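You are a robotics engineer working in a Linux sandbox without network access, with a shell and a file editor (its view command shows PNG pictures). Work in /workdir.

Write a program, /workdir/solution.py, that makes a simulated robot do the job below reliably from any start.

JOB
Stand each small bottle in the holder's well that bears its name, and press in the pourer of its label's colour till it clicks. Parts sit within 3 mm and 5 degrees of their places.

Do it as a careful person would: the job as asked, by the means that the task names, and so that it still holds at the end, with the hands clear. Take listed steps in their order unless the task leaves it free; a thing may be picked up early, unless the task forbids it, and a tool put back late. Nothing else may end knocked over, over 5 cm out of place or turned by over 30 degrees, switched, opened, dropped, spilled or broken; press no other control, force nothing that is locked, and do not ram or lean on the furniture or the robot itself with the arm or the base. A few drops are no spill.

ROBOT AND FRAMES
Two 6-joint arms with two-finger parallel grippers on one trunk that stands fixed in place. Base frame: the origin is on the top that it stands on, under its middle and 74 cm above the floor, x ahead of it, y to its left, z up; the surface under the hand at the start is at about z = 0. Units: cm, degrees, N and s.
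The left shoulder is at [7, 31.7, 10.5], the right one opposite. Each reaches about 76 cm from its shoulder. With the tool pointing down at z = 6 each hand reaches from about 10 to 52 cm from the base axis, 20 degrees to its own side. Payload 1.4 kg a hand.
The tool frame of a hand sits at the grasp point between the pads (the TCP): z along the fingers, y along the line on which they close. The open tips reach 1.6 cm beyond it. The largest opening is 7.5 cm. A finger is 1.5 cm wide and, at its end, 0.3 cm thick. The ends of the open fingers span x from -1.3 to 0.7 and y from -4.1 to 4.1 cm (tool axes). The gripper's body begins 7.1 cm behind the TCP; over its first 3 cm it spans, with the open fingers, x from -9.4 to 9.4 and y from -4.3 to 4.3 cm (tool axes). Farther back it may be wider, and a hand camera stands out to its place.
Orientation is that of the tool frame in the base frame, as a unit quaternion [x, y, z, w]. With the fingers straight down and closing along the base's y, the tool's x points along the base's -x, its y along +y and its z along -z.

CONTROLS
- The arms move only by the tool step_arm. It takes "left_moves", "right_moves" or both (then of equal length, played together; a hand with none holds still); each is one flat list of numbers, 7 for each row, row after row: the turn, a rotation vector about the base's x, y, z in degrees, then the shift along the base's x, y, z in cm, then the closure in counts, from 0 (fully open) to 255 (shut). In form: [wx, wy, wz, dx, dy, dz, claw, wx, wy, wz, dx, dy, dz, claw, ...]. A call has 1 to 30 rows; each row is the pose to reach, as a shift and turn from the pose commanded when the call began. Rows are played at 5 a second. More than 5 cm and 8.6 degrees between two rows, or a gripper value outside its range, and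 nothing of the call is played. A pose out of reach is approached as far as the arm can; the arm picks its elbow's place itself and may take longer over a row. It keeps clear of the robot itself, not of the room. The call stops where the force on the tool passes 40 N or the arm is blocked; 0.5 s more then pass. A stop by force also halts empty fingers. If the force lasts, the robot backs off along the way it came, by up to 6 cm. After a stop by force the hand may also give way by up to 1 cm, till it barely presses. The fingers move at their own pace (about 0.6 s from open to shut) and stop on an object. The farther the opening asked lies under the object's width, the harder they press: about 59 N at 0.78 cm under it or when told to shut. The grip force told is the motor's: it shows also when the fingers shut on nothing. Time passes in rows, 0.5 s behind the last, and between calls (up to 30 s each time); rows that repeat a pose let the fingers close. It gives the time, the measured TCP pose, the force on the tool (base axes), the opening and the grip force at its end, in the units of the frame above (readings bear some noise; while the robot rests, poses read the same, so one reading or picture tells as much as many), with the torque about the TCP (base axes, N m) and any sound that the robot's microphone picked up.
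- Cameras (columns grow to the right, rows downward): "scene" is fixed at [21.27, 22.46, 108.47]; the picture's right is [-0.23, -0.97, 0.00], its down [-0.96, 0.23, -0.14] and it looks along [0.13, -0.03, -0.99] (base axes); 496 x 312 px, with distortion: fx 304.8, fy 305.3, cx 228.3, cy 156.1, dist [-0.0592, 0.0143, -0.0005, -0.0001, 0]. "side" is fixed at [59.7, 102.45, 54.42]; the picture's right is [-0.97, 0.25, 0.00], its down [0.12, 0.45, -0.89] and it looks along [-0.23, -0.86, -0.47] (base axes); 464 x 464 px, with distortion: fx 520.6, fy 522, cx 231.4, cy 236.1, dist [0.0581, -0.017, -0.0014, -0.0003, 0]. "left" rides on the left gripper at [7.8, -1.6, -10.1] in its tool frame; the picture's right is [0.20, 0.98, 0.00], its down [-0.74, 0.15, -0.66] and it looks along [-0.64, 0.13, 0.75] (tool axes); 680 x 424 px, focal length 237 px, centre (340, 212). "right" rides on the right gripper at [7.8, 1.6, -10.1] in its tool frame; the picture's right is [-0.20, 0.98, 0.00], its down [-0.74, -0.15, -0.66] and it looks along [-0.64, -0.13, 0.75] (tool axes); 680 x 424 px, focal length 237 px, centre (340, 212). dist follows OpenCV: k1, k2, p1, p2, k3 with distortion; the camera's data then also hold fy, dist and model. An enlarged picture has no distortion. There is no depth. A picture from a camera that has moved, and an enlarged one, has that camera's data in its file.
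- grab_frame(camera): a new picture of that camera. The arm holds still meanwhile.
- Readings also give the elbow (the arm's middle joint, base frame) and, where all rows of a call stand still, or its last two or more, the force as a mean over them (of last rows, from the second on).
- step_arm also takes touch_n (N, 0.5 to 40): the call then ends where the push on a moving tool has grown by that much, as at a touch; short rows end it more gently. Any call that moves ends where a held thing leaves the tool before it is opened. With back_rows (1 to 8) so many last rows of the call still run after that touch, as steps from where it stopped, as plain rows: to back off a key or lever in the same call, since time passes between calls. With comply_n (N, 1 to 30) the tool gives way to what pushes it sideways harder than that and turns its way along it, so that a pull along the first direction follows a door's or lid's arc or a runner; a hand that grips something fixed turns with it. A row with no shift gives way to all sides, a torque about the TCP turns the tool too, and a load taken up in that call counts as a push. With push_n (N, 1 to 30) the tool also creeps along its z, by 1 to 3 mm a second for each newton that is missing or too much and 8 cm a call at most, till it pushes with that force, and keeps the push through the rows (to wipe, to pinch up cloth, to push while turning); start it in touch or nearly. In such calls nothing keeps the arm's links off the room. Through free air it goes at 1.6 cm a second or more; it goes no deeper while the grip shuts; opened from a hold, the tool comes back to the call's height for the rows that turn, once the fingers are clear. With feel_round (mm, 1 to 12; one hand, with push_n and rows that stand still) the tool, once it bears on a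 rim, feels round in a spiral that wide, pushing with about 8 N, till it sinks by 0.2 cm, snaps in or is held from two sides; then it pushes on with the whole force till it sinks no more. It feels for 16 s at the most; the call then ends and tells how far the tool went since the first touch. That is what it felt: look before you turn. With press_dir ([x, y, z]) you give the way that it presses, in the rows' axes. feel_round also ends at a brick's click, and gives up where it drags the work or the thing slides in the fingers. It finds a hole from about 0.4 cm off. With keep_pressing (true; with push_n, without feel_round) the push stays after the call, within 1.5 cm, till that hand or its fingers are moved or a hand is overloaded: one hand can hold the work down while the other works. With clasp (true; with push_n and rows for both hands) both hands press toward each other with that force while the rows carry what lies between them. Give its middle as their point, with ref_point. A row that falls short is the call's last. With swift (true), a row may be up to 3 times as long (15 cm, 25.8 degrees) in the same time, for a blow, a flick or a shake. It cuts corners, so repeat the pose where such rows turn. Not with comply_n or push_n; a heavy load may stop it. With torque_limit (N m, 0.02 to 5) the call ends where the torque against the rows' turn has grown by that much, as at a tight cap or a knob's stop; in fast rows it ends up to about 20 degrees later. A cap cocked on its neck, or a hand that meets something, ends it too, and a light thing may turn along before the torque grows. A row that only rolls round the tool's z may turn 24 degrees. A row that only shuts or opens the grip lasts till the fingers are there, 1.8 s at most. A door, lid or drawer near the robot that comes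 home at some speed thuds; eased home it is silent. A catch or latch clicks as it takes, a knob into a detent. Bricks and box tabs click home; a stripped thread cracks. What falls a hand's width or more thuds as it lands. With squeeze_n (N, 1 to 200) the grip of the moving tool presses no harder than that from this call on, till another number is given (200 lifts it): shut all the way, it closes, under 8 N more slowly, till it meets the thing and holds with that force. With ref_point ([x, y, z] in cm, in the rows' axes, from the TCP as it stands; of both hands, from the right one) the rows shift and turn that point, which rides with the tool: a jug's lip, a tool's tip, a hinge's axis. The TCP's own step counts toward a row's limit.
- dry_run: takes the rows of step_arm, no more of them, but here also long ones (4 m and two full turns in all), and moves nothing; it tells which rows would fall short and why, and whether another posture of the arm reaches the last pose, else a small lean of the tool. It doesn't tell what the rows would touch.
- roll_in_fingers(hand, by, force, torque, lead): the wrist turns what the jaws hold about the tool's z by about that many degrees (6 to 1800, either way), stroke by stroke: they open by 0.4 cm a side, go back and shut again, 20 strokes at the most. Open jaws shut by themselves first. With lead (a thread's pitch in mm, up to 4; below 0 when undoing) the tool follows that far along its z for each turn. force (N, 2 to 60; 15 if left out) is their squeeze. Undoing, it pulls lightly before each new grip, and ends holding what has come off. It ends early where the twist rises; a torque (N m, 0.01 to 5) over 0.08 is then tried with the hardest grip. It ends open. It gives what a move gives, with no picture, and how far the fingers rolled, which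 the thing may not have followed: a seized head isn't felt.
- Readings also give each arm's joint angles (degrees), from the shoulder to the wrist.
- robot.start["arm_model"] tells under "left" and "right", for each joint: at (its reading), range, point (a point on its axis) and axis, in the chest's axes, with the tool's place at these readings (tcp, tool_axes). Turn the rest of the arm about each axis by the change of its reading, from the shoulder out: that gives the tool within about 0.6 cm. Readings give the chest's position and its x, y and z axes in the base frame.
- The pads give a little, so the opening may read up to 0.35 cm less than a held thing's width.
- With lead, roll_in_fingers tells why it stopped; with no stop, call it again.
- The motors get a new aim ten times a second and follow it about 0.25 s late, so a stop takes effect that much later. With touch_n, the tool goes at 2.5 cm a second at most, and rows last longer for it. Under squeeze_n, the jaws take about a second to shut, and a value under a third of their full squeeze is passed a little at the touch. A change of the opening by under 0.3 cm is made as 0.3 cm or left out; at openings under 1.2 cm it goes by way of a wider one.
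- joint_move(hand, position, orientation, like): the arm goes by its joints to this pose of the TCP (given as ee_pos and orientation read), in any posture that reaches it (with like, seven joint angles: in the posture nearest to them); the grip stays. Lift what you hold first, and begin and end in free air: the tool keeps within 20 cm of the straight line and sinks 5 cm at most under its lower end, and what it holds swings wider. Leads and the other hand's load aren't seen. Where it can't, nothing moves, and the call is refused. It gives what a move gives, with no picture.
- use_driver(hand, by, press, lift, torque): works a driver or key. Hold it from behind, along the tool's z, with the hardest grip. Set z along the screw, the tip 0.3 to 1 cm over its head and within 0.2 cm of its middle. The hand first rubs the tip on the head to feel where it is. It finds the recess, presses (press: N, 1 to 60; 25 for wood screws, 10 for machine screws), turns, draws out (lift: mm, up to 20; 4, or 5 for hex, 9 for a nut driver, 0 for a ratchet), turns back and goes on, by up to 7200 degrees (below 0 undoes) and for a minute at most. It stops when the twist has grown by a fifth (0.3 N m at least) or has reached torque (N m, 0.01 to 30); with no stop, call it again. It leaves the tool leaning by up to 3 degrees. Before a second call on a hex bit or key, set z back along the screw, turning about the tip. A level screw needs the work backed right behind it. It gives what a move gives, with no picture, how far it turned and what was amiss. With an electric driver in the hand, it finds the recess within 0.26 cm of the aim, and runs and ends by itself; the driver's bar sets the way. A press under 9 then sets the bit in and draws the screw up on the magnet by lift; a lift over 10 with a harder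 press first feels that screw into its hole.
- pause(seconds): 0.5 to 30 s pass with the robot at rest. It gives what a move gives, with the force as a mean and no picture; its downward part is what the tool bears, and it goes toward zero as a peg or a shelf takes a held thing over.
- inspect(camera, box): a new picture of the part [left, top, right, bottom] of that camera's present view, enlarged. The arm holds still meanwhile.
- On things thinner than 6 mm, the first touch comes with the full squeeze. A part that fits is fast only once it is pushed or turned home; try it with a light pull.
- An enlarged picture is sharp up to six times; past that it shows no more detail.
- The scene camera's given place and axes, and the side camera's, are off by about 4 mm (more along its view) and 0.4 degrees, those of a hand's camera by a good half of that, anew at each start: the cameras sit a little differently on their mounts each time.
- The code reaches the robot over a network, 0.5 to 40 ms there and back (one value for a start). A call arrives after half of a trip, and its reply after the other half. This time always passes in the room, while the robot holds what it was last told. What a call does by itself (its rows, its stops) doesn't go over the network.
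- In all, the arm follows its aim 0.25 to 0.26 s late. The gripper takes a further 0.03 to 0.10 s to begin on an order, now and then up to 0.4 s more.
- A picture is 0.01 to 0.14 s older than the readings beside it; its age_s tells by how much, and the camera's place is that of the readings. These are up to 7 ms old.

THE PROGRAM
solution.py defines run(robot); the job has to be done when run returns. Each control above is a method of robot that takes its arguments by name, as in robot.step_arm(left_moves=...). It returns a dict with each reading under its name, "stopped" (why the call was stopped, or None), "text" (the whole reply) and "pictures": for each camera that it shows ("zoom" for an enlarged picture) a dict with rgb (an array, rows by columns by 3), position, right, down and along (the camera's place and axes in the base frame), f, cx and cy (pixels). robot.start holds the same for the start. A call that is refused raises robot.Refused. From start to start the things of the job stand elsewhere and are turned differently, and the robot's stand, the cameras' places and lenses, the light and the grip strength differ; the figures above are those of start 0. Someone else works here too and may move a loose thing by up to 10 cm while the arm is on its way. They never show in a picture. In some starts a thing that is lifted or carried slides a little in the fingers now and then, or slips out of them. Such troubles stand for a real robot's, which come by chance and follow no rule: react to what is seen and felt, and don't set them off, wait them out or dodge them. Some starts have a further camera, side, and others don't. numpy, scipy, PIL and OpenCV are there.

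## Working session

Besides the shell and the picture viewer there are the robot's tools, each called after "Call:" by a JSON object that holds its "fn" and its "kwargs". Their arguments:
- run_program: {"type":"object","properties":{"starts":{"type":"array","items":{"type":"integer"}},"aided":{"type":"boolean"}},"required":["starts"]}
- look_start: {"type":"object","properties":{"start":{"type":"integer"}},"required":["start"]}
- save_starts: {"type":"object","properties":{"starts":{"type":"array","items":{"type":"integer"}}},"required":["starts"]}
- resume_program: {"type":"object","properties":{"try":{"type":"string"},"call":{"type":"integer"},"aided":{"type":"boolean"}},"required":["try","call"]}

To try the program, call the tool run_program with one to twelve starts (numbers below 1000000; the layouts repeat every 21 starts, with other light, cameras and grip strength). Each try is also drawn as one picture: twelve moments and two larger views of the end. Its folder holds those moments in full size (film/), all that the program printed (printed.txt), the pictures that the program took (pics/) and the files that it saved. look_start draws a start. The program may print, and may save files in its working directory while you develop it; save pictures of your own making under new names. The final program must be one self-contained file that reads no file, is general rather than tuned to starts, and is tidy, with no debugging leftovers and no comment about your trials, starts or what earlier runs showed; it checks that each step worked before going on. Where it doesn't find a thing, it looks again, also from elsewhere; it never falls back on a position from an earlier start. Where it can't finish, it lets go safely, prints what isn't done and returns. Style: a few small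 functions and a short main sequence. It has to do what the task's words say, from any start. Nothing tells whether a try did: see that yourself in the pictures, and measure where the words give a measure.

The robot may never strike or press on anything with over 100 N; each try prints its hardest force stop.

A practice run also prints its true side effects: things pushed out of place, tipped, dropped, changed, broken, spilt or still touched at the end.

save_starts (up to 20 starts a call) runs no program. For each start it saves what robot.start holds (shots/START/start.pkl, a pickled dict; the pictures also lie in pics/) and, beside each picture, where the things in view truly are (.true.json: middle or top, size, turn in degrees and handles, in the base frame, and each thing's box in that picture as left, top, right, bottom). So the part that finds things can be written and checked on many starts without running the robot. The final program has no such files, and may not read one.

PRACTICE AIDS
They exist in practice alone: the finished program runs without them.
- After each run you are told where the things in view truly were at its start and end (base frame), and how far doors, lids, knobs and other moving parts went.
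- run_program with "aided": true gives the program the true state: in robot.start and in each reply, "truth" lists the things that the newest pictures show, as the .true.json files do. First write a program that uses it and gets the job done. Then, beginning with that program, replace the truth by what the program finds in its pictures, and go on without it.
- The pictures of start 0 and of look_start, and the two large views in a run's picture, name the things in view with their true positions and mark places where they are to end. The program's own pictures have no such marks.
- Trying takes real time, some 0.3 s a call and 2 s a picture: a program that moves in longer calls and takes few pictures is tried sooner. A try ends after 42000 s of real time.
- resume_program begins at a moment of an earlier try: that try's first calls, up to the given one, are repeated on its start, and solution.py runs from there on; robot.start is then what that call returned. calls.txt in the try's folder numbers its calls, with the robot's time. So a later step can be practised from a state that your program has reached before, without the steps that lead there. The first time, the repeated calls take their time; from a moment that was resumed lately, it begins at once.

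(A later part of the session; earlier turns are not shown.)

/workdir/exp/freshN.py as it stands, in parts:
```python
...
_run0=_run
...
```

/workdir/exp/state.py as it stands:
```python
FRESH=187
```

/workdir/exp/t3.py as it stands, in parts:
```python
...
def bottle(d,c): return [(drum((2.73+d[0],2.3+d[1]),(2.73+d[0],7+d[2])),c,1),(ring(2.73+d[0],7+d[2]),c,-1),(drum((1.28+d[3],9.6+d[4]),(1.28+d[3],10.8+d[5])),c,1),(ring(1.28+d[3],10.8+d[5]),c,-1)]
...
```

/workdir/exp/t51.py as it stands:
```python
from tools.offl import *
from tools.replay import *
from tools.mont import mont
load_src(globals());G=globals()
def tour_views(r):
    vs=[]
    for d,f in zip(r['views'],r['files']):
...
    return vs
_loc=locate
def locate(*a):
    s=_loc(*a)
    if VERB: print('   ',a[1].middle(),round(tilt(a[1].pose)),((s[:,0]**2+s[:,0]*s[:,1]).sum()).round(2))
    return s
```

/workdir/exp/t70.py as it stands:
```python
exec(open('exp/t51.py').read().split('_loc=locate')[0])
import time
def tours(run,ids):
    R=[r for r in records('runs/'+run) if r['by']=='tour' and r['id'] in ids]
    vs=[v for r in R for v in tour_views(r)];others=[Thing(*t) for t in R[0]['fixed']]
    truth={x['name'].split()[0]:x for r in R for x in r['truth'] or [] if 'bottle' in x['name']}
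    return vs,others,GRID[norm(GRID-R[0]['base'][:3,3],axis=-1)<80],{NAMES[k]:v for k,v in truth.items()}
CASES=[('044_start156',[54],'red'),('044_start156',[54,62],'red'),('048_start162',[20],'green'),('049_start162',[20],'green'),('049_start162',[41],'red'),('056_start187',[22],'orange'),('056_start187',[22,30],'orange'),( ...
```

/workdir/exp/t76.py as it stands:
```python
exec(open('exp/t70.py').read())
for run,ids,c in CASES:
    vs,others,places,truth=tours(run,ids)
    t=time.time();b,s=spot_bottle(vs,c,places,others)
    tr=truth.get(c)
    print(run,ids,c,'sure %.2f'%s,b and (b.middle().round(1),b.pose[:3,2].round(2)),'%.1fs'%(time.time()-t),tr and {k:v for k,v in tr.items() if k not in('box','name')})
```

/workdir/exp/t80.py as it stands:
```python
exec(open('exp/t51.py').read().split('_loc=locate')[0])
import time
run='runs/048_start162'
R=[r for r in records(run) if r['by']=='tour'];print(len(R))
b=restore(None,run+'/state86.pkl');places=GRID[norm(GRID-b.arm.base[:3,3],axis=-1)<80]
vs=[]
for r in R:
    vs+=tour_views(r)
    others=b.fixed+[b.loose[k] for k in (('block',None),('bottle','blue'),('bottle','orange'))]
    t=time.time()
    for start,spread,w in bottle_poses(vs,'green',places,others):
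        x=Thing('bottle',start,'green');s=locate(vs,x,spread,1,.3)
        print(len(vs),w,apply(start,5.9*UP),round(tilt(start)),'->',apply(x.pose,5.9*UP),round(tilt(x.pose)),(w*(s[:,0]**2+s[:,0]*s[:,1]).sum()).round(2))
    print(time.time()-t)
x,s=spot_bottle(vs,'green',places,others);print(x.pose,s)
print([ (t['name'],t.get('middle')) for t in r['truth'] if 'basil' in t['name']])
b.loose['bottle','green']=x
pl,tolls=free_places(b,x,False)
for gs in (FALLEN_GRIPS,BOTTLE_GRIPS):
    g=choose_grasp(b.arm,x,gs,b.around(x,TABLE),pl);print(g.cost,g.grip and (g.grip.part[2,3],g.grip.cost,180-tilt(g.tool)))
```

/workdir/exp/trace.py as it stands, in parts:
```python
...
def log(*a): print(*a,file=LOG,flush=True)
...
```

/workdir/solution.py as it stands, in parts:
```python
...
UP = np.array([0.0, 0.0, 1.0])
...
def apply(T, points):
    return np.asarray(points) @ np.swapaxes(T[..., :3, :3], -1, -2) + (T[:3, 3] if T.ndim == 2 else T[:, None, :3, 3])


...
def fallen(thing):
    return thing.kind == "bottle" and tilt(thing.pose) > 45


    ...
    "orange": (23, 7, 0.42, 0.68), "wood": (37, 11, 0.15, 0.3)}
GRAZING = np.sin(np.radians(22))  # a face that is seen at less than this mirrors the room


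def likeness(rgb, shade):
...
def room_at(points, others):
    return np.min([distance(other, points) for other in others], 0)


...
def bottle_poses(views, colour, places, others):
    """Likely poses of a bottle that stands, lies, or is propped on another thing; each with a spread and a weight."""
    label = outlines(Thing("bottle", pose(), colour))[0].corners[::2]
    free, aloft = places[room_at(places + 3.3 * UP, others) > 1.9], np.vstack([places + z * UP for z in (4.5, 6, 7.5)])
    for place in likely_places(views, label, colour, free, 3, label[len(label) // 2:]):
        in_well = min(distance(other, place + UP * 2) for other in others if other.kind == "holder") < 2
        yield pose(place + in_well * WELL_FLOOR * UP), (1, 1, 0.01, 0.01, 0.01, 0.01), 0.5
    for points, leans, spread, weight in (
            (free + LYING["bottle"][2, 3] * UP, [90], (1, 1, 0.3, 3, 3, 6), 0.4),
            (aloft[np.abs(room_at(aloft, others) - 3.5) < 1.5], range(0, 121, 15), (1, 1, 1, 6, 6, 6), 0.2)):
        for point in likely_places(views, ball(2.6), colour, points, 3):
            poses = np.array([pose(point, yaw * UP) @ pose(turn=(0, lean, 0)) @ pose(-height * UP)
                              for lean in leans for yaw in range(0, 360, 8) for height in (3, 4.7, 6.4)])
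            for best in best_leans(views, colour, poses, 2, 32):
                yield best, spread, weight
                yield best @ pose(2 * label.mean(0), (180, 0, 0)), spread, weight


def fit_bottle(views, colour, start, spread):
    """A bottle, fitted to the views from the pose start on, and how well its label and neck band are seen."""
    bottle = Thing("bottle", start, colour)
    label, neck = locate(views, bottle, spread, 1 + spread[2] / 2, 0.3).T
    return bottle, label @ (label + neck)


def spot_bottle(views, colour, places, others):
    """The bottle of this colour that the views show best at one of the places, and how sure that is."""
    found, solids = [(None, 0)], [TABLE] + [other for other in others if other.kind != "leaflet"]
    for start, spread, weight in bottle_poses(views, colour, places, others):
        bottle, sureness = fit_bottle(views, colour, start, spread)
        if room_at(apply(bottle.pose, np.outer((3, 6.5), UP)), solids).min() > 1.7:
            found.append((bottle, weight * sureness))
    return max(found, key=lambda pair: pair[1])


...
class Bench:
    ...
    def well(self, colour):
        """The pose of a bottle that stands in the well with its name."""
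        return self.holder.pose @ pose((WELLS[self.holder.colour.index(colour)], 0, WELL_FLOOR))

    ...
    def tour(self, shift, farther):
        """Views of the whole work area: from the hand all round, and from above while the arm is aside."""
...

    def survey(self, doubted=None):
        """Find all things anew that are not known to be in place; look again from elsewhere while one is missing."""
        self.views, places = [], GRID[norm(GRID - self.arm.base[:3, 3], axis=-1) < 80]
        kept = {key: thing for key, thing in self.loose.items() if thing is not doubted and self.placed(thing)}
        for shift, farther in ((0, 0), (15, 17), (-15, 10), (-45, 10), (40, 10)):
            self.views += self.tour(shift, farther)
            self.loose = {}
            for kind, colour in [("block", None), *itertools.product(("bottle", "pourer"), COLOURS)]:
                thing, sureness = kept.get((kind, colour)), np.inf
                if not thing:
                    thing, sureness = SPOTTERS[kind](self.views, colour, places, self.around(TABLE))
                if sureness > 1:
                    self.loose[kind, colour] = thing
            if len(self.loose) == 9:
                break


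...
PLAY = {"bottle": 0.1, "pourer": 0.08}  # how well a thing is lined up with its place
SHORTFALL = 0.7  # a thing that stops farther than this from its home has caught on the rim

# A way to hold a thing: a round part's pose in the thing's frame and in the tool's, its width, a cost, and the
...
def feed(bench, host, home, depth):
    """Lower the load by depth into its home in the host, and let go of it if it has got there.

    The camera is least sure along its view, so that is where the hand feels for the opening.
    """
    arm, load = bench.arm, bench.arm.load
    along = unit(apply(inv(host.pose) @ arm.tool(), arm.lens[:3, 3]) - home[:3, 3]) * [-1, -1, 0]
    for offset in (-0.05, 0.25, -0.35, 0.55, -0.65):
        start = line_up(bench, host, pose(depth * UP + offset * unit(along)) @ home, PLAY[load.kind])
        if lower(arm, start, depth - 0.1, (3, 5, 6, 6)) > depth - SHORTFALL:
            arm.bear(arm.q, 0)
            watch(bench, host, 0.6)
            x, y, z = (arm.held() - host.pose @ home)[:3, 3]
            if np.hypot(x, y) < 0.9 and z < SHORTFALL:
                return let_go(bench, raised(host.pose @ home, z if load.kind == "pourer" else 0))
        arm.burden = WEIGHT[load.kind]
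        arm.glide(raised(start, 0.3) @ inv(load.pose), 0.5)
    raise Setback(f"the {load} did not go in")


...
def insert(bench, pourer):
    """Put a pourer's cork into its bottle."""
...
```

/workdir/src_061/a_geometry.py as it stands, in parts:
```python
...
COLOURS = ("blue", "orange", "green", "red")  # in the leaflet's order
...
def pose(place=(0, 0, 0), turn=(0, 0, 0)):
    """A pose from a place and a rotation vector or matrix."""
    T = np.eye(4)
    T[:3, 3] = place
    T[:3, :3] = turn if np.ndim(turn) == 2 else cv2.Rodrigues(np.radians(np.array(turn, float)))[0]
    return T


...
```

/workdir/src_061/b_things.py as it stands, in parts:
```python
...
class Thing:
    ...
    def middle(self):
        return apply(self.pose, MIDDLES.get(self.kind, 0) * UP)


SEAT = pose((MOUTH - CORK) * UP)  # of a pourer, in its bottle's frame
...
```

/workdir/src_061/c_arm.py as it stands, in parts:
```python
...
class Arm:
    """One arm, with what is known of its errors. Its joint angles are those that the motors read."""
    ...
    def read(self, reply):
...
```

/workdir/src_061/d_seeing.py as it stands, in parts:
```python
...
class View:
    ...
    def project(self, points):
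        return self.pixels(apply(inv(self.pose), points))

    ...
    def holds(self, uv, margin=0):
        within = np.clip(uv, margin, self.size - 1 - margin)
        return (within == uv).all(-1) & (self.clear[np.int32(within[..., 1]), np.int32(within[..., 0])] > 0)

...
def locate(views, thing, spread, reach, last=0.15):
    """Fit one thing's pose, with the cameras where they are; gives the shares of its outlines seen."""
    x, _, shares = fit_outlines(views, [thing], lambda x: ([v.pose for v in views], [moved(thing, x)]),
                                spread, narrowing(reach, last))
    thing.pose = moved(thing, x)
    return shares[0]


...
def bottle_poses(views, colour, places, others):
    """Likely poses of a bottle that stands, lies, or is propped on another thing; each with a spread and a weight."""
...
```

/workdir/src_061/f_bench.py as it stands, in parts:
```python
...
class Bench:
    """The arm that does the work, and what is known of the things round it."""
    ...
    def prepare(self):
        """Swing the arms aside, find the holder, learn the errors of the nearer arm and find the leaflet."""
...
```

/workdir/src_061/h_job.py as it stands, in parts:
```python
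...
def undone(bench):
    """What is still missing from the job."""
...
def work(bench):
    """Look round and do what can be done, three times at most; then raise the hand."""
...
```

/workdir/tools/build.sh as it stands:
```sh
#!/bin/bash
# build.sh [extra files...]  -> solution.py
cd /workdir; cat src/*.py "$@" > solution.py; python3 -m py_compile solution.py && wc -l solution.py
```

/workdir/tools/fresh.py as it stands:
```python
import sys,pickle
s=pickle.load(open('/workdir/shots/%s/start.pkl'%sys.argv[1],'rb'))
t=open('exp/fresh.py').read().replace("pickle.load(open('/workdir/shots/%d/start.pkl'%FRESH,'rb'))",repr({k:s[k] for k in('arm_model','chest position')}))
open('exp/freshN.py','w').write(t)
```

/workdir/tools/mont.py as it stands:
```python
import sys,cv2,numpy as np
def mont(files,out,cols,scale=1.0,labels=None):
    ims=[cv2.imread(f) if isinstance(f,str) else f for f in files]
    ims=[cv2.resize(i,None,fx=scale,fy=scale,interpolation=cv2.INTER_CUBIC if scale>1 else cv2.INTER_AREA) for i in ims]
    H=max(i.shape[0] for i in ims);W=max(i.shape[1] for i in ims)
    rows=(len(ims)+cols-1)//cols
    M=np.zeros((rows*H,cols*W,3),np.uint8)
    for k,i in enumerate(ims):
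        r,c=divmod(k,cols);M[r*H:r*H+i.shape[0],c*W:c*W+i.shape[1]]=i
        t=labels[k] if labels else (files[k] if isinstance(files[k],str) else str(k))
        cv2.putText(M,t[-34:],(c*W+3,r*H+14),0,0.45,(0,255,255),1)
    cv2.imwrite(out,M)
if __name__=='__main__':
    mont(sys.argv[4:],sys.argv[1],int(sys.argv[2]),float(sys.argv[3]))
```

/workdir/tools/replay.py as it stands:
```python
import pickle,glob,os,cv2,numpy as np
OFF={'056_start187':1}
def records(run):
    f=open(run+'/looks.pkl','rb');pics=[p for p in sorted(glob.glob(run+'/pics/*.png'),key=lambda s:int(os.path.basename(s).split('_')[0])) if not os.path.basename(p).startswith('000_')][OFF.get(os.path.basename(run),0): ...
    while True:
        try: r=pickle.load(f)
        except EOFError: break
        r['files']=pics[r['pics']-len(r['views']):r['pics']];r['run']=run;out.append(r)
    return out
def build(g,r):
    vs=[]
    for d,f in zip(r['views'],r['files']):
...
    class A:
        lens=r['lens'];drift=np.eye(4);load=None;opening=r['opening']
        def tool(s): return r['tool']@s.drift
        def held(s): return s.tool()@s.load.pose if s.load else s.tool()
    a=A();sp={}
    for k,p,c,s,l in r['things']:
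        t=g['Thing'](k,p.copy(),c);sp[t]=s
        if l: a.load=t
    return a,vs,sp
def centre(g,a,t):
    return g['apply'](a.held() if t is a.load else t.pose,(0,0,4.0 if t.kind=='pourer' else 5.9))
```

```bash
cd /workdir; python3 - <<'EOF'
import sys;sys.path.insert(0,'tools');from sub import *
sub('f','''    def survey(self, doubted=None):
        """Find all things anew that are not known to be in place; look again from elsewhere while one is missing."""
''','''    def still_standing(self, colour):
        """Whether the latest views show a bottle upright in its well."""
        return fit_bottle(self.views, colour, self.well(colour), (0.3, 0.3, 0.01, 0.01, 0.01, 0.01))[1] > 2

    def survey(self, doubted=None):
        """Find all things anew that are not seen to be in place; look again from elsewhere while one is missing."""
''')
sub('f','''            self.views += self.tour(shift, farther)
            self.loose = {}
''','''            self.views += self.tour(shift, farther)
            self.loose, kept = {}, {key: thing for key, thing in kept.items() if self.still_standing(thing.colour)}
''')
sub('g','''SHORTFALL = 0.7  # a thing that stops farther than this from its home has caught on the rim
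''','''# A thing that stops farther than this from its home has caught on the rim. A cork that has entered the neck is
# left there, since pulling it back could lift the bottle.
SHORTFALL = {"bottle": 0.7, "pourer": 1.45}
''')
sub('g','''(3, 5, 6, 6)) > depth - SHORTFALL:''','''(3, 5, 6, 6)) > depth - SHORTFALL[load.kind]:''')
sub('g','''< 0.9 and z < SHORTFALL:''','''< 0.9 and z < SHORTFALL[load.kind]:''')
EOF
tools/build.sh; awk 'length>120' solution.py; cat exp/fresh.py
```

```text
1574 solution.py
# dev only: begin anew from a resumed moment
_run0=_run
def _run(robot):
    s0=pickle.load(open('/workdir/shots/%d/start.pkl'%FRESH,'rb'))
    r=robot.pause(seconds=0.5)
    for h in ('left','right'):
        try: r=robot.joint_move(hand=h,position=r[h+'_ee_pos'],orientation=r[h+'_orientation'])
        except robot.Refused as e: log('refused',e)
    r=robot.step_arm(right_moves=[0]*7*3,left_moves=[0]*7*3)
    st=dict(s0);st.update(r);st['pictures']={c:robot.grab_frame(camera=c)['pictures'][c] for c in ('scene','left','right')}
    robot.start=st
    if globals().get('ONLY_SURVEY'):
        b=Bench(robot);b.prepare();b.survey();save(b,'end')
    else: _run0(robot)
```

Call:
{"fn": "save_starts", "kwargs": {"starts": [232]}}

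```text
shots/232: start.pkl, pics/000_scene.true.json, pics/000_right.true.json, pics/000_left.true.json, pics/000_side.true.json
```

```bash
cd /workdir; python3 - 232 < tools/fresh.py; echo "FRESH=232" > exp/state.py; python3 - <<'EOF'
t=open('exp/freshN.py').read()
t=t.replace("""    r=robot.step_arm(right_moves=[0]*7*3,left_moves=[0]*7*3)
""","""    if RELEASE:
        r=robot.step_arm(right_moves=[0,0,0,0,0,0,78]*5)
        back=-Rotation.from_quat(r['right_orientation']).as_matrix()[:,2]
        r=robot.step_arm(right_moves=[v for k in (1,2,3,4,5,6,7,7) for v in (0,0,0,*(back*k+[0,0,.1*k]),78)])
        robot.grab_frame(camera='right')
    r=robot.step_arm(right_moves=[0]*7*3,left_moves=[0]*7*3)
""").replace("    else: _run0(robot)","""    else:
        b=Bench(robot);b.prepare();b.arm.clicks.append(b.well('blue')[:3,3])
        b.loose={('bottle',c):Thing('bottle',b.well(c),c) for c in COLOURS};b.loose['pourer','blue']=Thing('pourer',b.well('blue')@SEAT,'blue')
        work(b);print(list(undone(b)))""")
open('exp/fresh232.py','w').write(t)
EOF
echo "RELEASE=True" >> exp/state.py; tools/build.sh exp/dev.py exp/trace.py exp/state.py exp/fresh232.py
```

```text
1707 solution.py
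```

Call:
{"fn": "resume_program", "kwargs": {"try": "063_start232", "call": 568}}

```text
start 232: the program ran to its end; ended at 1138 s after 237 calls; force stops 0; side effects: none; picture: runs/065_start232/film.png
truly, at the start (base frame, cm): spiced rum bottle middle [26.5, 12.8, 5.9], turned 95.0 degrees; peach syrup bottle middle [12.1, 6.2, 5.9], turned -68.0 degrees; basil syrup bottle middle [51.5, -9.6, 5.9], turned 152.0 degrees; cacao syrup bottle middle [43.7, -48.4, 5.9], turned 134.0 degrees; blue pourer middle [42.3, -20.3, 5.0], turned 15.0 degrees; orange pourer middle [33.9, 0.8, 1.5], turned 157.0 degrees; green pourer middle [54.5, -47.6, 1.5], turned -156.0 degrees; red pourer middle [34.0, -45.0, 1.5], turned 95.0 degrees; pourer block middle [31.1, -25.5, 1.4], turned -45.0 degrees; leaflet middle [64.2, 0.0, 13.3], turned -43.0 degrees
truly, at the end (base frame, cm): spiced rum bottle middle [30.9, -7.6, 6.9], turned 76.0 degrees; peach syrup bottle middle [36.9, -13.5, 6.9], turned -162.0 degrees; basil syrup bottle middle [42.9, -19.7, 6.9], turned 101.0 degrees; cacao syrup bottle middle [48.9, -25.6, 6.9], turned 146.0 degrees; blue pourer middle [30.9, -7.6, 14.8], turned 29.0 degrees; orange pourer middle [36.9, -13.5, 14.8], turned 83.0 degrees; green pourer middle [43.0, -19.7, 14.8], turned 0.0 degrees; red pourer middle [48.9, -25.6, 14.8], turned 44.0 degrees; pourer block middle [31.1, -25.5, 1.4], turned -45.0 degrees
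[]
```

```bash
cd /workdir; grep '^== survey' runs/065_start232/log.txt | cut -c1-520; grep -n '^>> \(press\|insert\|set_aside\|stand\)\|^!!' runs/065_start232/log.txt; n=$(grep -n '^>> press orange' runs/065_start232/log.txt | cut -d: -f1); sed -n "$n,$((n+28))p" runs/065_start232/log.txt | cut -c1-175 | grep -v '^saved' | tail -24; python3 tools/mont.py v/m.jpg 3 0.6 $(ls runs/065_start232/d*_look_0.jpg | head -3)
```

```text
== survey 66s | None block [ 31.3 -24.8  -0. ] 0 | blue bottle [31. -7.  7.] 0 | orange bottle [ 37.1 -13.    7. ] 0 | green bottle [ 43.1 -19.    7. ] 0 | red bottle [ 49.2 -24.9   7. ] 0 | blue pourer [31.  -7.  13.5] 0 | orange pourer [ 37.1 -12.9  13.7] 1 | green pourer [33.2  7.7  1.5] 90 | red pourer [ 37.4 -41.7   1.4] 90
58:>> press orange pourer
82:>> insert green pourer
140:>> press green pourer
163:>> insert red pourer
218:>> press red pourer
71 t=885.6 n13 held [ 35.04 -13.98  22.66] aim-q [-0.4  -1.41  2.47 -2.05  0.2  -0.8 ] F [2.  1.1 2.2] op 4.55 
 look d028 hand [-0.13  0.02 -0.11 -0.07 -0.11  0.17] | h 4.3  | bo [0.44 0.68]  | po [0.76 0.26] [-0.02 -0.03  0.04 -0.55  0.73  0.  ]
74 t=887.6 n5 held [ 34.91 -13.95  22.54] aim-q [-0.39 -1.42  2.48 -2.04  0.16 -0.69] F [1.21 1.37 1.6 ] op 4.55 
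75 t=889.6 n7 held [ 36.32 -13.35  19.7 ] aim-q [-0.05  0.58  1.98 -1.67 -1.07 -1.11] F [-0.7  1.2 -0.2] op 4.55 
 look d029 hand [ 0.    0.07  0.03  0.15 -0.   -0.04] | h 3.3  | bo [0.49 0.6 ]  | po [0.61 0.27] [ 0.01  0.07 -0.06  0.04  0.17  0.  ]
78 t=892.0 n8 held [ 36.35 -13.49  19.4 ] aim-q [ 0.01  0.81  1.51 -0.88 -0.74  0.16] F [-0.5  0.4  0.8] op 4.55 
79 t=894.4 n9 held [ 36.98 -13.    17.  ] aim-q [-0.01  0.9   1.59 -1.78 -0.6  -1.01] F [1.  0.4 1.5] op 4.55 
80 t=896.3 n7 held [ 37.07 -12.86  17.01] aim-q [-0.1   0.87  1.58 -1.94 -0.54 -0.85] F [0.4 0.2 0.9] op 4.55 
<< reach_for 17.2s (1.2, 2.4)
81 t=898.0 n5 held [ 37.1  -12.78  16.99] aim-q [-0.16  0.86  1.51 -1.7  -0.52 -0.46] F [0.35 0.03 1.15] op 1.45 
82 t=900.0 n7 held [ 36.9  -12.88  16.43] aim-q [-0.24 -0.71  1.88 -2.04 -0.    0.36] F [0.6 2.3 2.6] op 1.45 
83 t=901.3 n4 held [ 36.84 -12.92  16.24] aim-q [ 0.01  1.84  3.37 -0.2  -0.03 -0.4 ] F [0.22 1.16 9.1 ] op 1.45 
84 t=902.5 n3 held [ 36.73 -12.88  16.12] aim-q [-0.04  2.87  3.93  1.16  0.17 -0.58] F [-0.5  1.  13. ] op 1.43 
85 t=903.6 n3 held [ 36.74 -12.84  16.  ] aim-q [-0.12  3.78  4.56  2.68  0.69 -0.67] F [-0.16  0.19 16.08] op 1.43 {'heard': 'snap'}
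86 t=905.1 n5 held [ 36.88 -12.87  16.21] aim-q [-0.06  0.68  1.62 -1.48 -0.58 -0.13] F [-0.47 -0.05  5.37] op 1.45 
87 t=906.4 n4 held [ 36.8  -13.12  16.44] aim-q [-0.27  0.97  0.   -0.34 -0.62  0.4 ] F [-0.8 -0.5 -1.6] op 1.45 
88 t=908.2 n5 held [ 36.77 -13.22  16.43] aim-q [-0.22  0.78  0.26 -0.78 -0.49  0.4 ] F [-2.08 -1.07 -1.77] op 4.55 
89 t=910.3 n8 held [ 35.06 -14.01  21.04] aim-q [ 0.21 -0.97  0.24 -0.35 -0.55 -0.76] F [ 0.8 -0.4 -0.6] op 4.55 
 look d030 hand [ 0.04 -0.19 -0.08  0.06  0.03 -0.18] | h 6.6  | bo [0.56 0.65]  | po [0.73 0.22] [ 0.03  0.09  0.09  0.47 -0.63 -0.  ]
<< press 27.3s 
>> insert green pourer
>> take green pourer
>> reach_for green pourer
92 t=913.2 n5 held [ 35.09 -14.2   21.18] aim-q [ 0.21 -1.05  0.84 -0.79 -0.55 -0.66] F [-0.23 -0.49 -1.4 ] op 5.26 
```

View /workdir/v/m.jpg

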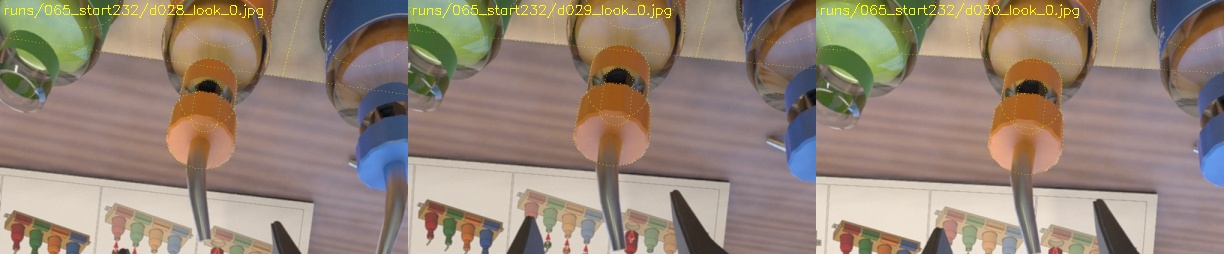

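```bash
cd /workdir; printf 'FRESH=232\nRELEASE=False\n' > exp/state.py; tools/build.sh exp/dev.py exp/trace.py exp/state.py exp/fresh232.py
```

```text
1707 solution.py
```

Call:
{"fn": "resume_program", "kwargs": {"try": "063_start232", "call": 597}}

```text
start 232: the program ran to its end; ended at 886 s after 43 calls; force stops 0; side effects: none; picture: runs/066_start232/film.png
truly, at the start (base frame, cm): spiced rum bottle middle [26.5, 12.8, 5.9], turned 95.0 degrees; peach syrup bottle middle [12.1, 6.2, 5.9], turned -68.0 degrees; basil syrup bottle middle [51.5, -9.6, 5.9], turned 152.0 degrees; cacao syrup bottle middle [43.7, -48.4, 5.9], turned 134.0 degrees; blue pourer middle [42.3, -20.3, 5.0], turned 15.0 degrees; orange pourer middle [33.9, 0.8, 1.5], turned 157.0 degrees; green pourer middle [54.5, -47.6, 1.5], turned -156.0 degrees; red pourer middle [34.0, -45.0, 1.5], turned 95.0 degrees; pourer block middle [31.1, -25.5, 1.4], turned -45.0 degrees; leaflet middle [64.2, 0.0, 13.3], turned -43.0 degrees
truly, at the end (base frame, cm): spiced rum bottle middle [30.9, -7.6, 6.9], turned 76.0 degrees; peach syrup bottle middle [33.6, -12.9, 6.4], turned -137.0 degrees; basil syrup bottle middle [42.9, -19.6, 6.9], turned 100.0 degrees; cacao syrup bottle middle [48.9, -25.6, 6.9], turned 145.0 degrees; blue pourer middle [30.9, -7.6, 14.8], turned 29.0 degrees; orange pourer middle [20.6, 10.4, 1.5], turned -103.0 degrees; green pourer middle [34.2, 6.4, 1.5], turned -119.0 degrees; red pourer middle [36.8, -43.4, 1.4], turned -18.0 degrees; pourer block middle [31.1, -25.5, 1.4], turned -45.0 degrees
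CRASH Setback('the holder was not found')
```

```bash
cd /workdir; cat tools/embed.py; f=$(ls runs/065_start232/state*.pkl | sort -V | head -1); python3 - $f < tools/embed.py; cat >> exp/state.py <<'EOF'

def resumed(b):
    r=b.robot.pause(seconds=0.5)
    r=b.robot.joint_move(hand='right',position=r['right_ee_pos'],orientation=r['right_orientation'])
    b.arm.read(r);b.arm.aim=b.arm.q.copy();b.arm.claw=0;b.arm.drift=np.eye(4)
    idle=Arm.__new__(Arm)
    b.loose={('bottle',c):Thing('bottle',b.well(c),c) for c in COLOURS};b.loose['pourer','blue']=Thing('pourer',b.well('blue')@SEAT,'blue')
    _ss=Bench.still_standing
    def ss(s,c):
        log('standing',c,fit_bottle(s.views,c,s.well(c),(0.3,0.3,0.01,0.01,0.01,0.01))[1]);return _ss(s,c)
    Bench.still_standing=ss
    work(b);print(list(undone(b)))
EOF
tools/build.sh exp/dev.py exp/trace.py exp/state.py
```

```text
import sys,base64,zlib,pickle,re
d=pickle.load(open(sys.argv[1],'rb'));d['rest']['overview']['rgb']=d['rest']['overview']['rgb'][:2,:2]
open('exp/state.py','w').write('import base64,zlib\nRESUME=%s\nSTATE=zlib.decompress(base64.b64decode(%r))\n'%(re.findall(r'state(\d+)',sys.argv[1])[0],base64.b64encode(zlib.compress(pickle.dumps(d)))))
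1698 solution.py
```

Call:
{"fn": "resume_program", "kwargs": {"try": "063_start232", "call": 597}}

```text
start 232: the program ran to its end; ended at 3386 s after 1489 calls; force stops 0; side effects: none; picture: runs/067_start232/film.png
truly, at the start (base frame, cm): spiced rum bottle middle [26.5, 12.8, 5.9], turned 95.0 degrees; peach syrup bottle middle [12.1, 6.2, 5.9], turned -68.0 degrees; basil syrup bottle middle [51.5, -9.6, 5.9], turned 152.0 degrees; cacao syrup bottle middle [43.7, -48.4, 5.9], turned 134.0 degrees; blue pourer middle [42.3, -20.3, 5.0], turned 15.0 degrees; orange pourer middle [33.9, 0.8, 1.5], turned 157.0 degrees; green pourer middle [54.5, -47.6, 1.5], turned -156.0 degrees; red pourer middle [34.0, -45.0, 1.5], turned 95.0 degrees; pourer block middle [31.1, -25.5, 1.4], turned -45.0 degrees; leaflet middle [64.2, 0.0, 13.3], turned -43.0 degrees
truly, at the end (base frame, cm): spiced rum bottle middle [30.9, -7.6, 6.9], turned 76.0 degrees; peach syrup bottle middle [36.9, -13.6, 6.9], turned 72.0 degrees; basil syrup bottle middle [42.9, -19.7, 6.9], turned 101.0 degrees; cacao syrup bottle middle [48.9, -25.6, 6.9], turned 146.0 degrees; blue pourer middle [30.9, -7.6, 14.8], turned 29.0 degrees; orange pourer middle [36.9, -13.6, 14.8], turned 3.0 degrees; green pourer middle [43.0, -19.7, 14.8], turned -7.0 degrees; red pourer middle [49.0, -25.6, 14.8], turned 43.0 degrees; pourer block middle [31.1, -25.5, 1.4], turned -45.0 degrees
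Setback: the orange bottle is not where it was.
Setback: the orange bottle is not where it was.
Setback: the orange bottle is not where it was.
Setback: the orange bottle is not where it was.
Setback: the orange bottle did not go in.
Setback: the orange bottle is not where it was.
Setback: the orange pourer did not go in.
[]
```

```bash
cd /workdir; grep '^>> \(press\|insert\|set_aside\|stand\|turn\)\|^!! \(press\|insert\|set_aside\|stand\|turn\)\|^standing orange\|^== survey' runs/067_start232/log.txt | sed -E 's/\| None block[^|]*\| blue bottle[^|]*//; s/\| green bottle.*\| orange pourer/| orange pourer/; s/\| green pourer.*//' | cut -c1-150 | uniq | awk '!/^standing/ || c++<3'
```

```text
standing orange 0.8564537428397989
== survey 96s | orange bottle [ 36.4 -12.8   5.3] 104 | orange pourer [19.5 11.3  1.5] 90 
>> set_aside orange bottle
!! set_aside there is no way to reach the orange bottle
>> set_aside orange bottle
!! set_aside there is no way to reach the orange bottle
>> turn_round orange bottle
>> set_aside orange bottle
!! set_aside the orange bottle is not where it was
== survey 211s | orange bottle [ 48.4 -52.9   6. ] 0 | orange pourer [19.5 11.3  1.5] 90 
>> stand orange bottle
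!! stand the orange bottle is not where it was
== survey 205s | orange bottle [ 49.2 -54.6   6. ] 0 | orange pourer [19.5 11.3  1.5] 90 
>> stand orange bottle
!! stand the orange bottle is not where it was
== survey 211s | orange bottle [ 48.4 -52.9   6. ] 0 | orange pourer [19.5 11.3  1.5] 91 
>> stand orange bottle
!! stand the orange bottle is not where it was
== survey 209s | orange bottle [ 48.4 -52.9   6. ] 0 | orange pourer [19.4 11.3  1.5] 91 
>> stand orange bottle
!! stand the orange bottle did not go in
>> set_aside orange bottle
== survey 134s | orange bottle [ 53.7 -41.4   6. ] 0 | orange pourer [19.5 11.3  1.5] 91 
>> stand orange bottle
!! stand the orange bottle is not where it was
== survey 79s | orange bottle [ 36.4 -13.6   7. ] 0 | orange pourer [19.5 11.3  1.5] 90 
>> insert orange pourer
!! insert the orange pourer did not go in
>> set_aside orange pourer
standing orange 1.6464192686609465
== survey 29s | orange bottle [ 35.8 -14.5   8.2] 165 | orange pourer [18.9  9.8  1.5] 90 
>> set_aside orange bottle
!! set_aside there is no way to reach the orange bottle
>> set_aside orange pourer
>> set_aside orange bottle
!! set_aside there is no way to reach the orange bottle
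>> set_aside orange pourer
>> set_aside orange bottle
!! set_aside there is no way to reach the orange bottle
>> set_aside orange pourer
>> set_aside orange bottle
!! set_aside there is no way to reach the orange bottle
>> set_aside orange pourer
>> set_aside orange bottle
!! set_aside there is no way to reach the orange bottle
>> set_aside orange pourer
>> set_aside orange bottle
!! set_aside there is no way to reach the orange bottle
>> set_aside orange bottle
!! set_aside there is no way to reach the orange bottle
>> turn_round orange bottle
>> set_aside orange bottle
>> insert green pourer
>> press green pourer
>> insert red pourer
>> press red pourer
== survey 25s | orange bottle [ 51.6 -56.3   6. ] 0 | orange pourer [18.9  9.3  1.5] 90 
>> stand orange bottle
>> insert orange pourer
>> press orange pourer
```

View /workdir/runs/067_start232/film.png

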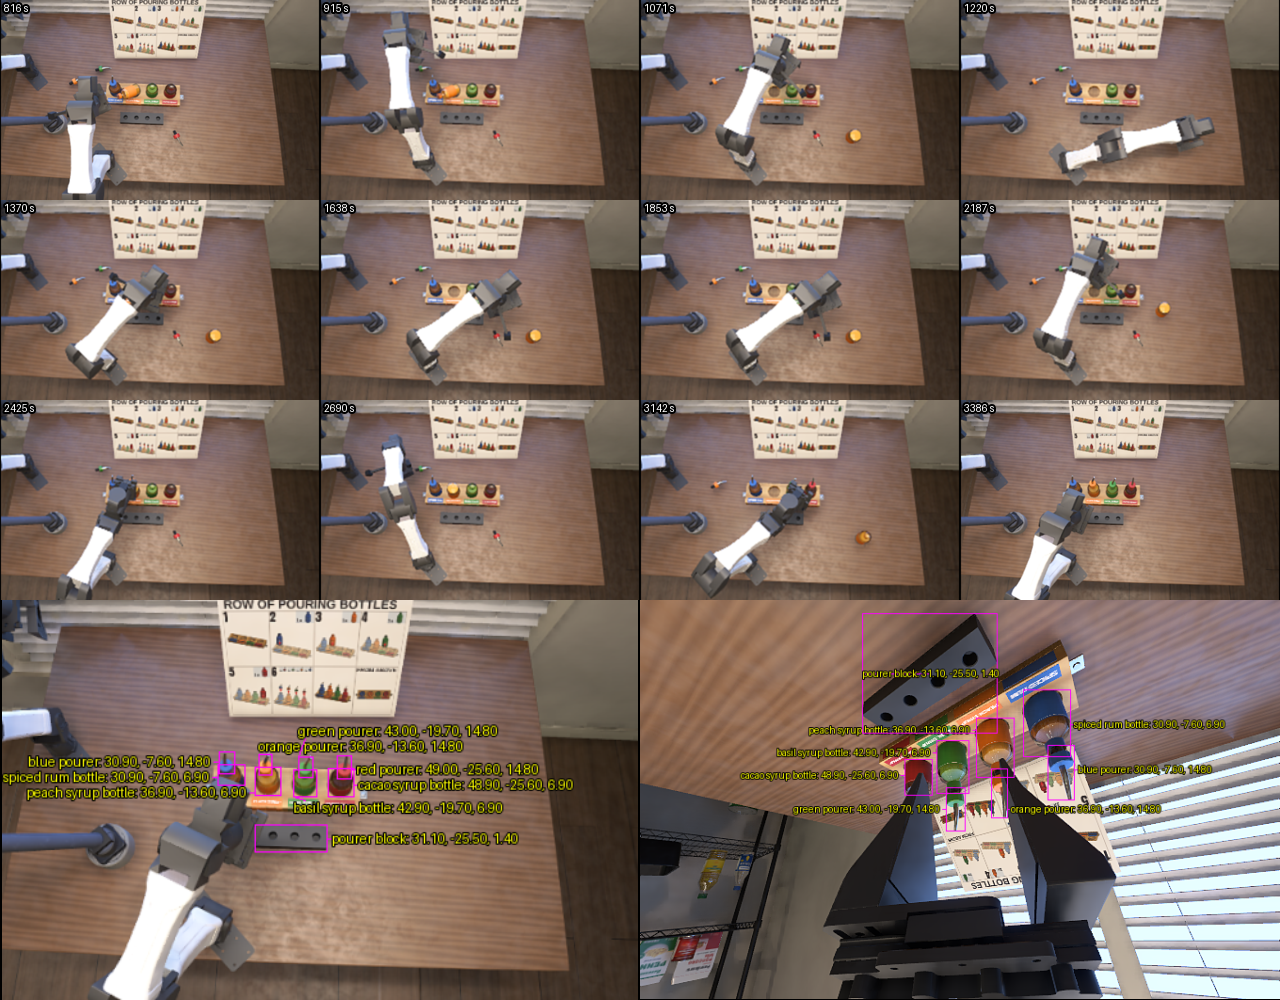

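```bash
cd /workdir; tools/build.sh; cat > exp/t79.py <<'EOF'
exec(open('exp/t70.py').read())
R=[r for r in records('runs/067_start232') if r['by']=='tour'];print([r['id'] for r in R][:8])
def show(run,ids,c,n=4):
    vs,others,places,_=tours(run,ids);out=[]
    for start,spread,w in bottle_poses(vs,c,places,others):
        b=Thing('bottle',start,c);label,neck=locate(vs,b,spread,1+spread[2]/2,0.3).T
        out.append((w*label@(label+neck),w,label@label,label@neck,b))
    for s,w,l,k,b in sorted(out,key=lambda x:-x[0])[:n]: print(f'  {s:.2f} w{w} ll {l:.1f} ln {k:.1f}',b.middle().round(1),b.pose[:3,2].round(2))
    return vs,out
for ids in ([R[0]['id']],[r['id'] for r in R[:2]]):
    print(ids);vs,out=show('067_start232',ids,'orange',6)
import cv2
ims=[]
for v in vs[:12]:
    uv=v.project(np.array([34,-13,6.]))
    if v.holds(uv,25):
        s=int(9*v.f[0]/norm(v.pose[:3,3]-[34,-13,6]));ims.append(cv2.resize(cv2.getRectSubPix(np.ascontiguousarray(v.rgb[...,::-1]),(2*s,2*s),tuple(map(float,uv))),(190,190)))
cv2.imwrite('v/m.jpg',np.hstack(ims[:8]))
EOF
python3 - < exp/t79.py
```

```text
1574 solution.py
[8, 16, 35, 43, 51, 59, 70, 78]
[8]Traceback (most recent call last):
  File "<stdin>", line 11, in <module>
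  File "<stdin>", line 5, in show
  File "/workdir/src/d_seeing.py", line 276, in bottle_poses
    for place in likely_places(views, label, colour, free, 3, label[len(label) // 2:]):
                 ~~~~~~~~~~~~~^^^^^^^^^^^^^^^^^^^^^^^^^^^^^^^^^^^^^^^^^^^^^^^^^^^^^^^^
  File "/workdir/src/d_seeing.py", line 246, in likely_places
    points = points[np.max([view.tint(points[None] + corners.mean(0), shade)[0] for view in views], 0) > 0.15]
                            ~~~~~~~~~^^^^^^^^^^^^^^^^^^^^^^^^^^^^^^^^^^^^^^^
  File "/workdir/src/d_seeing.py", line 63, in tint
    return likeness(self.sample(uv, 1.0), shade) * self.holds(uv)
                                                   ~~~~~~~~~~^^^^
  File "/workdir/src/d_seeing.py", line 53, in holds
    return (within == uv).all(-1) & (self.clear[np.int32(within[..., 1]), np.int32(within[..., 0])] > 0)
                                     ~~~~~~~~~~^^^^^^^^^^^^^^^^^^^^^^^^^^^^^^^^^^^^^^^^^^^^^^^^^^^^
IndexError: index 679 is out of bounds for axis 1 with size 496
```

View /workdir/v/m.jpg

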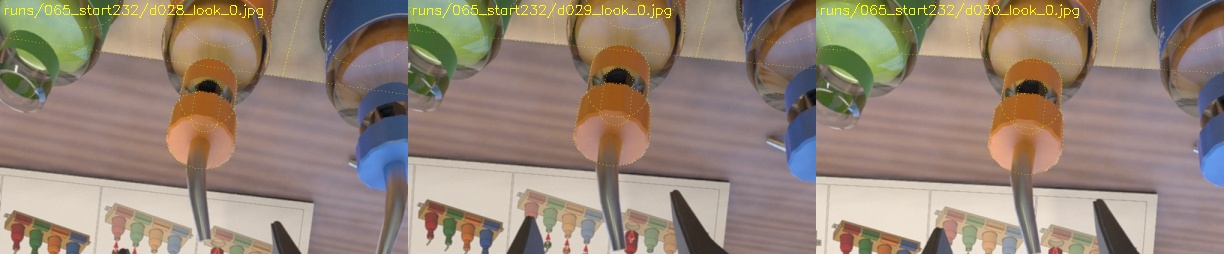

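```bash
cd /workdir; sed -n '1,/_loc=locate/p' exp/t51.py | cut -c1-260; ls runs/067_start232/pics/*.png | sort -V | head -16 | xargs -n1 basename | tr '\n' ' '
```

```text
from tools.offl import *
from tools.replay import *
from tools.mont import mont
load_src(globals());G=globals()
def tour_views(r):
    vs=[]
    for d,f in zip(r['views'],r['files']):
        v=View.__new__(View);v.__dict__.update(d);v.rgb=cv2.imread(f)[...,::-1].copy();v.blurred={};v.clear=np.ones(v.rgb.shape[:2],np.uint8);vs.append(v)
    return vs
_loc=locate
649_right.png 653_right.png 654_zoom.png 655_zoom.png 657_right.png 659_right.png 661_right.png 663_right.png 664_zoom.png 665_zoom.png 667_right.png 669_right.png 671_right.png 674_right.png 675_zoom.png 676_zoom.png 
```

```bash
cd /workdir; grep -n -A14 "def records" tools/replay.py | cut -c1-220; sed -i "1a _rec=records\ndef records(run):\n    R=_rec(run);import glob;fs=sorted(glob.glob(run+'/pics/*.png'),key=lambda f:int(os.path.basename(f).split('_')[0]))[1:]\n    for r in R: r['files']=fs[r['pics']-len(r['views']):r['pics']]\n    return R" exp/t79.py; python3 - < exp/t79.py
```

```text
3:def records(run):
4-    f=open(run+'/looks.pkl','rb');pics=[p for p in sorted(glob.glob(run+'/pics/*.png'),key=lambda s:int(os.path.basename(s).split('_')[0])) if not os.path.basename(p).startswith('000_')][OFF.get(os.path.basename(run),0
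5-    while True:
6-        try: r=pickle.load(f)
7-        except EOFError: break
8-        r['files']=pics[r['pics']-len(r['views']):r['pics']];r['run']=run;out.append(r)
9-    return out
10-def build(g,r):
11-    vs=[]
12-    for d,f in zip(r['views'],r['files']):
13-        v=g['View'].__new__(g['View']);v.__dict__.update(d);v.rgb=cv2.imread(f)[...,::-1].copy();v.blurred={};v.clear=np.ones(v.rgb.shape[:2],np.uint8);vs.append(v)
14-    class A:
15-        lens=r['lens'];drift=np.eye(4);load=None;opening=r['opening']
16-        def tool(s): return r['tool']@s.drift
17-        def held(s): return s.tool()@s.load.pose if s.load else s.tool()
[8, 16, 35, 43, 51, 59, 70, 78]
[8]
  1.62 w0.2 ll 4.5 ln 3.6 [ 33.7 -12.3   6.5] [-0.91  0.19  0.37]
  1.62 w0.2 ll 4.7 ln 3.4 [ 33.7 -12.3   6.6] [-0.91  0.19  0.38]
  1.55 w0.2 ll 4.3 ln 3.4 [ 33.7 -12.3   6.6] [-0.91  0.19  0.37]
  1.06 w0.2 ll 4.8 ln 0.5 [ 36.2 -12.9   5.5] [ 0.92 -0.22 -0.32]
  1.04 w0.2 ll 4.7 ln 0.5 [ 36.2 -12.9   5.5] [ 0.92 -0.23 -0.31]
  0.97 w0.2 ll 4.5 ln 0.3 [ 36.1 -12.8   5.6] [ 0.91 -0.18 -0.38]
[8, 16]
  3.88 w0.4 ll 5.4 ln 4.3 [ 34.6 -12.    4.9] [-0.94  0.34 -0.02]
  3.28 w0.4 ll 8.0 ln 0.2 [ 36.4 -12.8   5.3] [ 0.94 -0.24 -0.25]
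  2.77 w0.2 ll 7.3 ln 6.6 [ 33.7 -12.3   6.5] [-0.91  0.19  0.38]
  2.77 w0.2 ll 7.3 ln 6.5 [ 33.7 -12.3   6.5] [-0.91  0.19  0.38]
  2.75 w0.2 ll 7.3 ln 6.4 [ 33.7 -12.3   6.5] [-0.91  0.19  0.38]
  2.74 w0.2 ll 7.1 ln 6.6 [ 33.7 -12.3   6.5] [-0.91  0.19  0.38]
```

View /workdir/v/m.jpg

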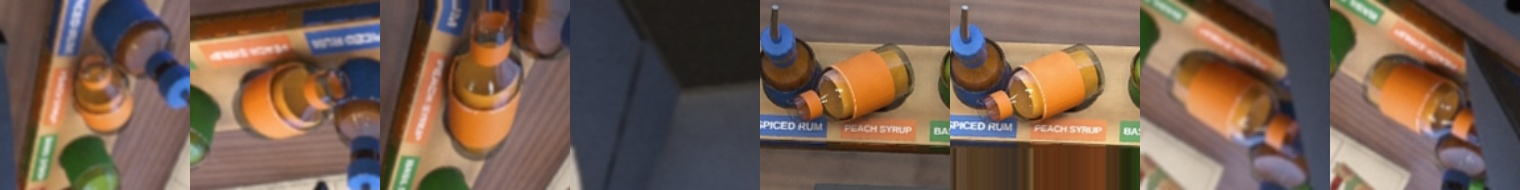

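```bash
cd /workdir; python3 - <<'EOF'
import sys;sys.path.insert(0,'tools');from sub import *
sub('d','''        if room_at(apply(bottle.pose, np.outer((3, 6.5), UP)), solids).min() > 1.7:
            found.append((bottle, weight * sureness))
''','''        if room_at(apply(bottle.pose, np.outer((3, 6.5), UP)), solids).min() > 1.7:
            found.append((bottle, sureness * (PROPPED if fallen(bottle) and bottle.middle()[2] > 3.7 else weight)))
''')
sub('d','''(1, 1, 0.01, 0.01, 0.01, 0.01), 0.5
''','''(1, 1, 0.01, 0.01, 0.01, 0.01), STANDING
''')
sub('d','''(1, 1, 0.3, 3, 3, 6), 0.4),''','''(1, 1, 0.3, 3, 3, 6), FLAT),''')
sub('d','''(1, 1, 1, 6, 6, 6), 0.2)):''','''(1, 1, 1, 6, 6, 6), PROPPED)):''')
sub('d','''GRAZING = np.sin(np.radians(22))  # a face that is seen at less than this mirrors the room
''','''GRAZING = np.sin(np.radians(22))  # a face that is seen at less than this mirrors the room
STANDING, FLAT, PROPPED = 0.5, 0.4, 0.2  # weights for the ways in which a bottle can rest
''')
EOF
tools/build.sh; awk 'length>120' solution.py; python3 - < exp/t76.py | cut -c1-120; head -6 exp/t79.py > exp/t80.py; cat >> exp/t80.py <<'EOF'
for ids in ([8],[8,16]):
    vs,others,places,_=tours('067_start232',ids);b,s=spot_bottle(vs,'orange',places,others);print(ids,s,b.middle().round(1),b.pose[:3,2].round(2))
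EOF
python3 - < exp/t80.py; f=$(ls runs/065_start232/state*.pkl | sort -V | head -1); tools/build.sh exp/dev.py exp/trace.py exp/state.py
```

```text
1575 solution.py
044_start156 [54] red sure 3.11 (array([ 51.5, -17.5,   2.5]), array([0.74, 0.67, 0.  ])) 3.4s {'centre': [52.1, -17.5, 
044_start156 [54, 62] red sure 5.99 (array([ 51.4, -17.6,   2.6]), array([ 0.75,  0.67, -0.  ])) 5.8s {'centre': [52.1, 
048_start162 [20] green sure 1.85 (array([ 40.1, -24.4,   6.8]), array([0.61, 0.63, 0.48])) 3.9s {'centre': [40.2, -24.4
049_start162 [20] green sure 1.83 (array([ 40.1, -24.4,   6.8]), array([0.61, 0.63, 0.48])) 3.9s {'centre': [40.2, -24.4
049_start162 [41] red sure 1.86 (array([ 49.1, -25.9,   5.5]), array([-0.85,  0.46, -0.24])) 3.2s {'centre': [49.3, -25.
056_start187 [22] orange sure 0.47 (array([ 48.3, -25.4,   7. ]), array([-0.,  0.,  1.])) 3.8s {'centre': [18.1, 14.4, 2
056_start187 [22, 30] orange sure 2.18 (array([17.4, 15.1,  2.4]), array([-0.48, -0.87,  0.01])) 6.9s {'centre': [18.1, 
056_start187 [71] orange sure 1.25 (array([16.7, 14.3,  2.4]), array([-0.48, -0.87, -0.02])) 3.6s {'centre': [17.9, 14.5
056_start187 [79, 87] orange sure 2.82 (array([16.7, 14. ,  2.6]), array([-0.46, -0.89, -0.  ])) 6.8s {'centre': [17.9, 
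056_start187 [99] orange sure 1.08 (array([16.7, 14.1,  2.5]), array([-0.47, -0.88, -0.01])) 3.6s {'centre': [17.9, 14.5
[8] 1.6212980223279487 [ 33.7 -12.3   6.5] [-0.91  0.19  0.37]
[8, 16] 2.774906190570791 [ 33.7 -12.3   6.5] [-0.91  0.19  0.38]
1699 solution.py
```

Call:
{"fn": "resume_program", "kwargs": {"try": "063_start232", "call": 597}}

```text
start 232: the program ran to its end; ended at 1265 s after 289 calls; force stops 0; side effects: none; picture: runs/068_start232/film.png
truly, at the start (base frame, cm): spiced rum bottle middle [26.5, 12.8, 5.9], turned 95.0 degrees; peach syrup bottle middle [12.1, 6.2, 5.9], turned -68.0 degrees; basil syrup bottle middle [51.5, -9.6, 5.9], turned 152.0 degrees; cacao syrup bottle middle [43.7, -48.4, 5.9], turned 134.0 degrees; blue pourer middle [42.3, -20.3, 5.0], turned 15.0 degrees; orange pourer middle [33.9, 0.8, 1.5], turned 157.0 degrees; green pourer middle [54.5, -47.6, 1.5], turned -156.0 degrees; red pourer middle [34.0, -45.0, 1.5], turned 95.0 degrees; pourer block middle [31.1, -25.5, 1.4], turned -45.0 degrees; leaflet middle [64.2, 0.0, 13.3], turned -43.0 degrees
truly, at the end (base frame, cm): spiced rum bottle middle [30.9, -7.6, 6.9], turned 76.0 degrees; peach syrup bottle middle [37.0, -13.7, 6.9], turned 175.0 degrees; basil syrup bottle middle [43.0, -19.7, 6.9], turned 101.0 degrees; cacao syrup bottle middle [48.9, -25.6, 6.9], turned 146.0 degrees; blue pourer middle [30.9, -7.6, 14.8], turned 29.0 degrees; orange pourer middle [37.0, -13.7, 14.8], turned 11.0 degrees; green pourer middle [43.0, -19.7, 14.8], turned 3.0 degrees; red pourer middle [49.0, -25.6, 14.8], turned 44.0 degrees; pourer block middle [31.1, -25.5, 1.4], turned -45.0 degrees
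[]
```

```bash
cd /workdir; rm -rf src_068; cp -r src src_068; tools/build.sh; cp solution.py v/final_068.py; tools/build.sh exp/dev.py exp/trace.py
```

```text
1575 solution.py
1684 solution.py
```

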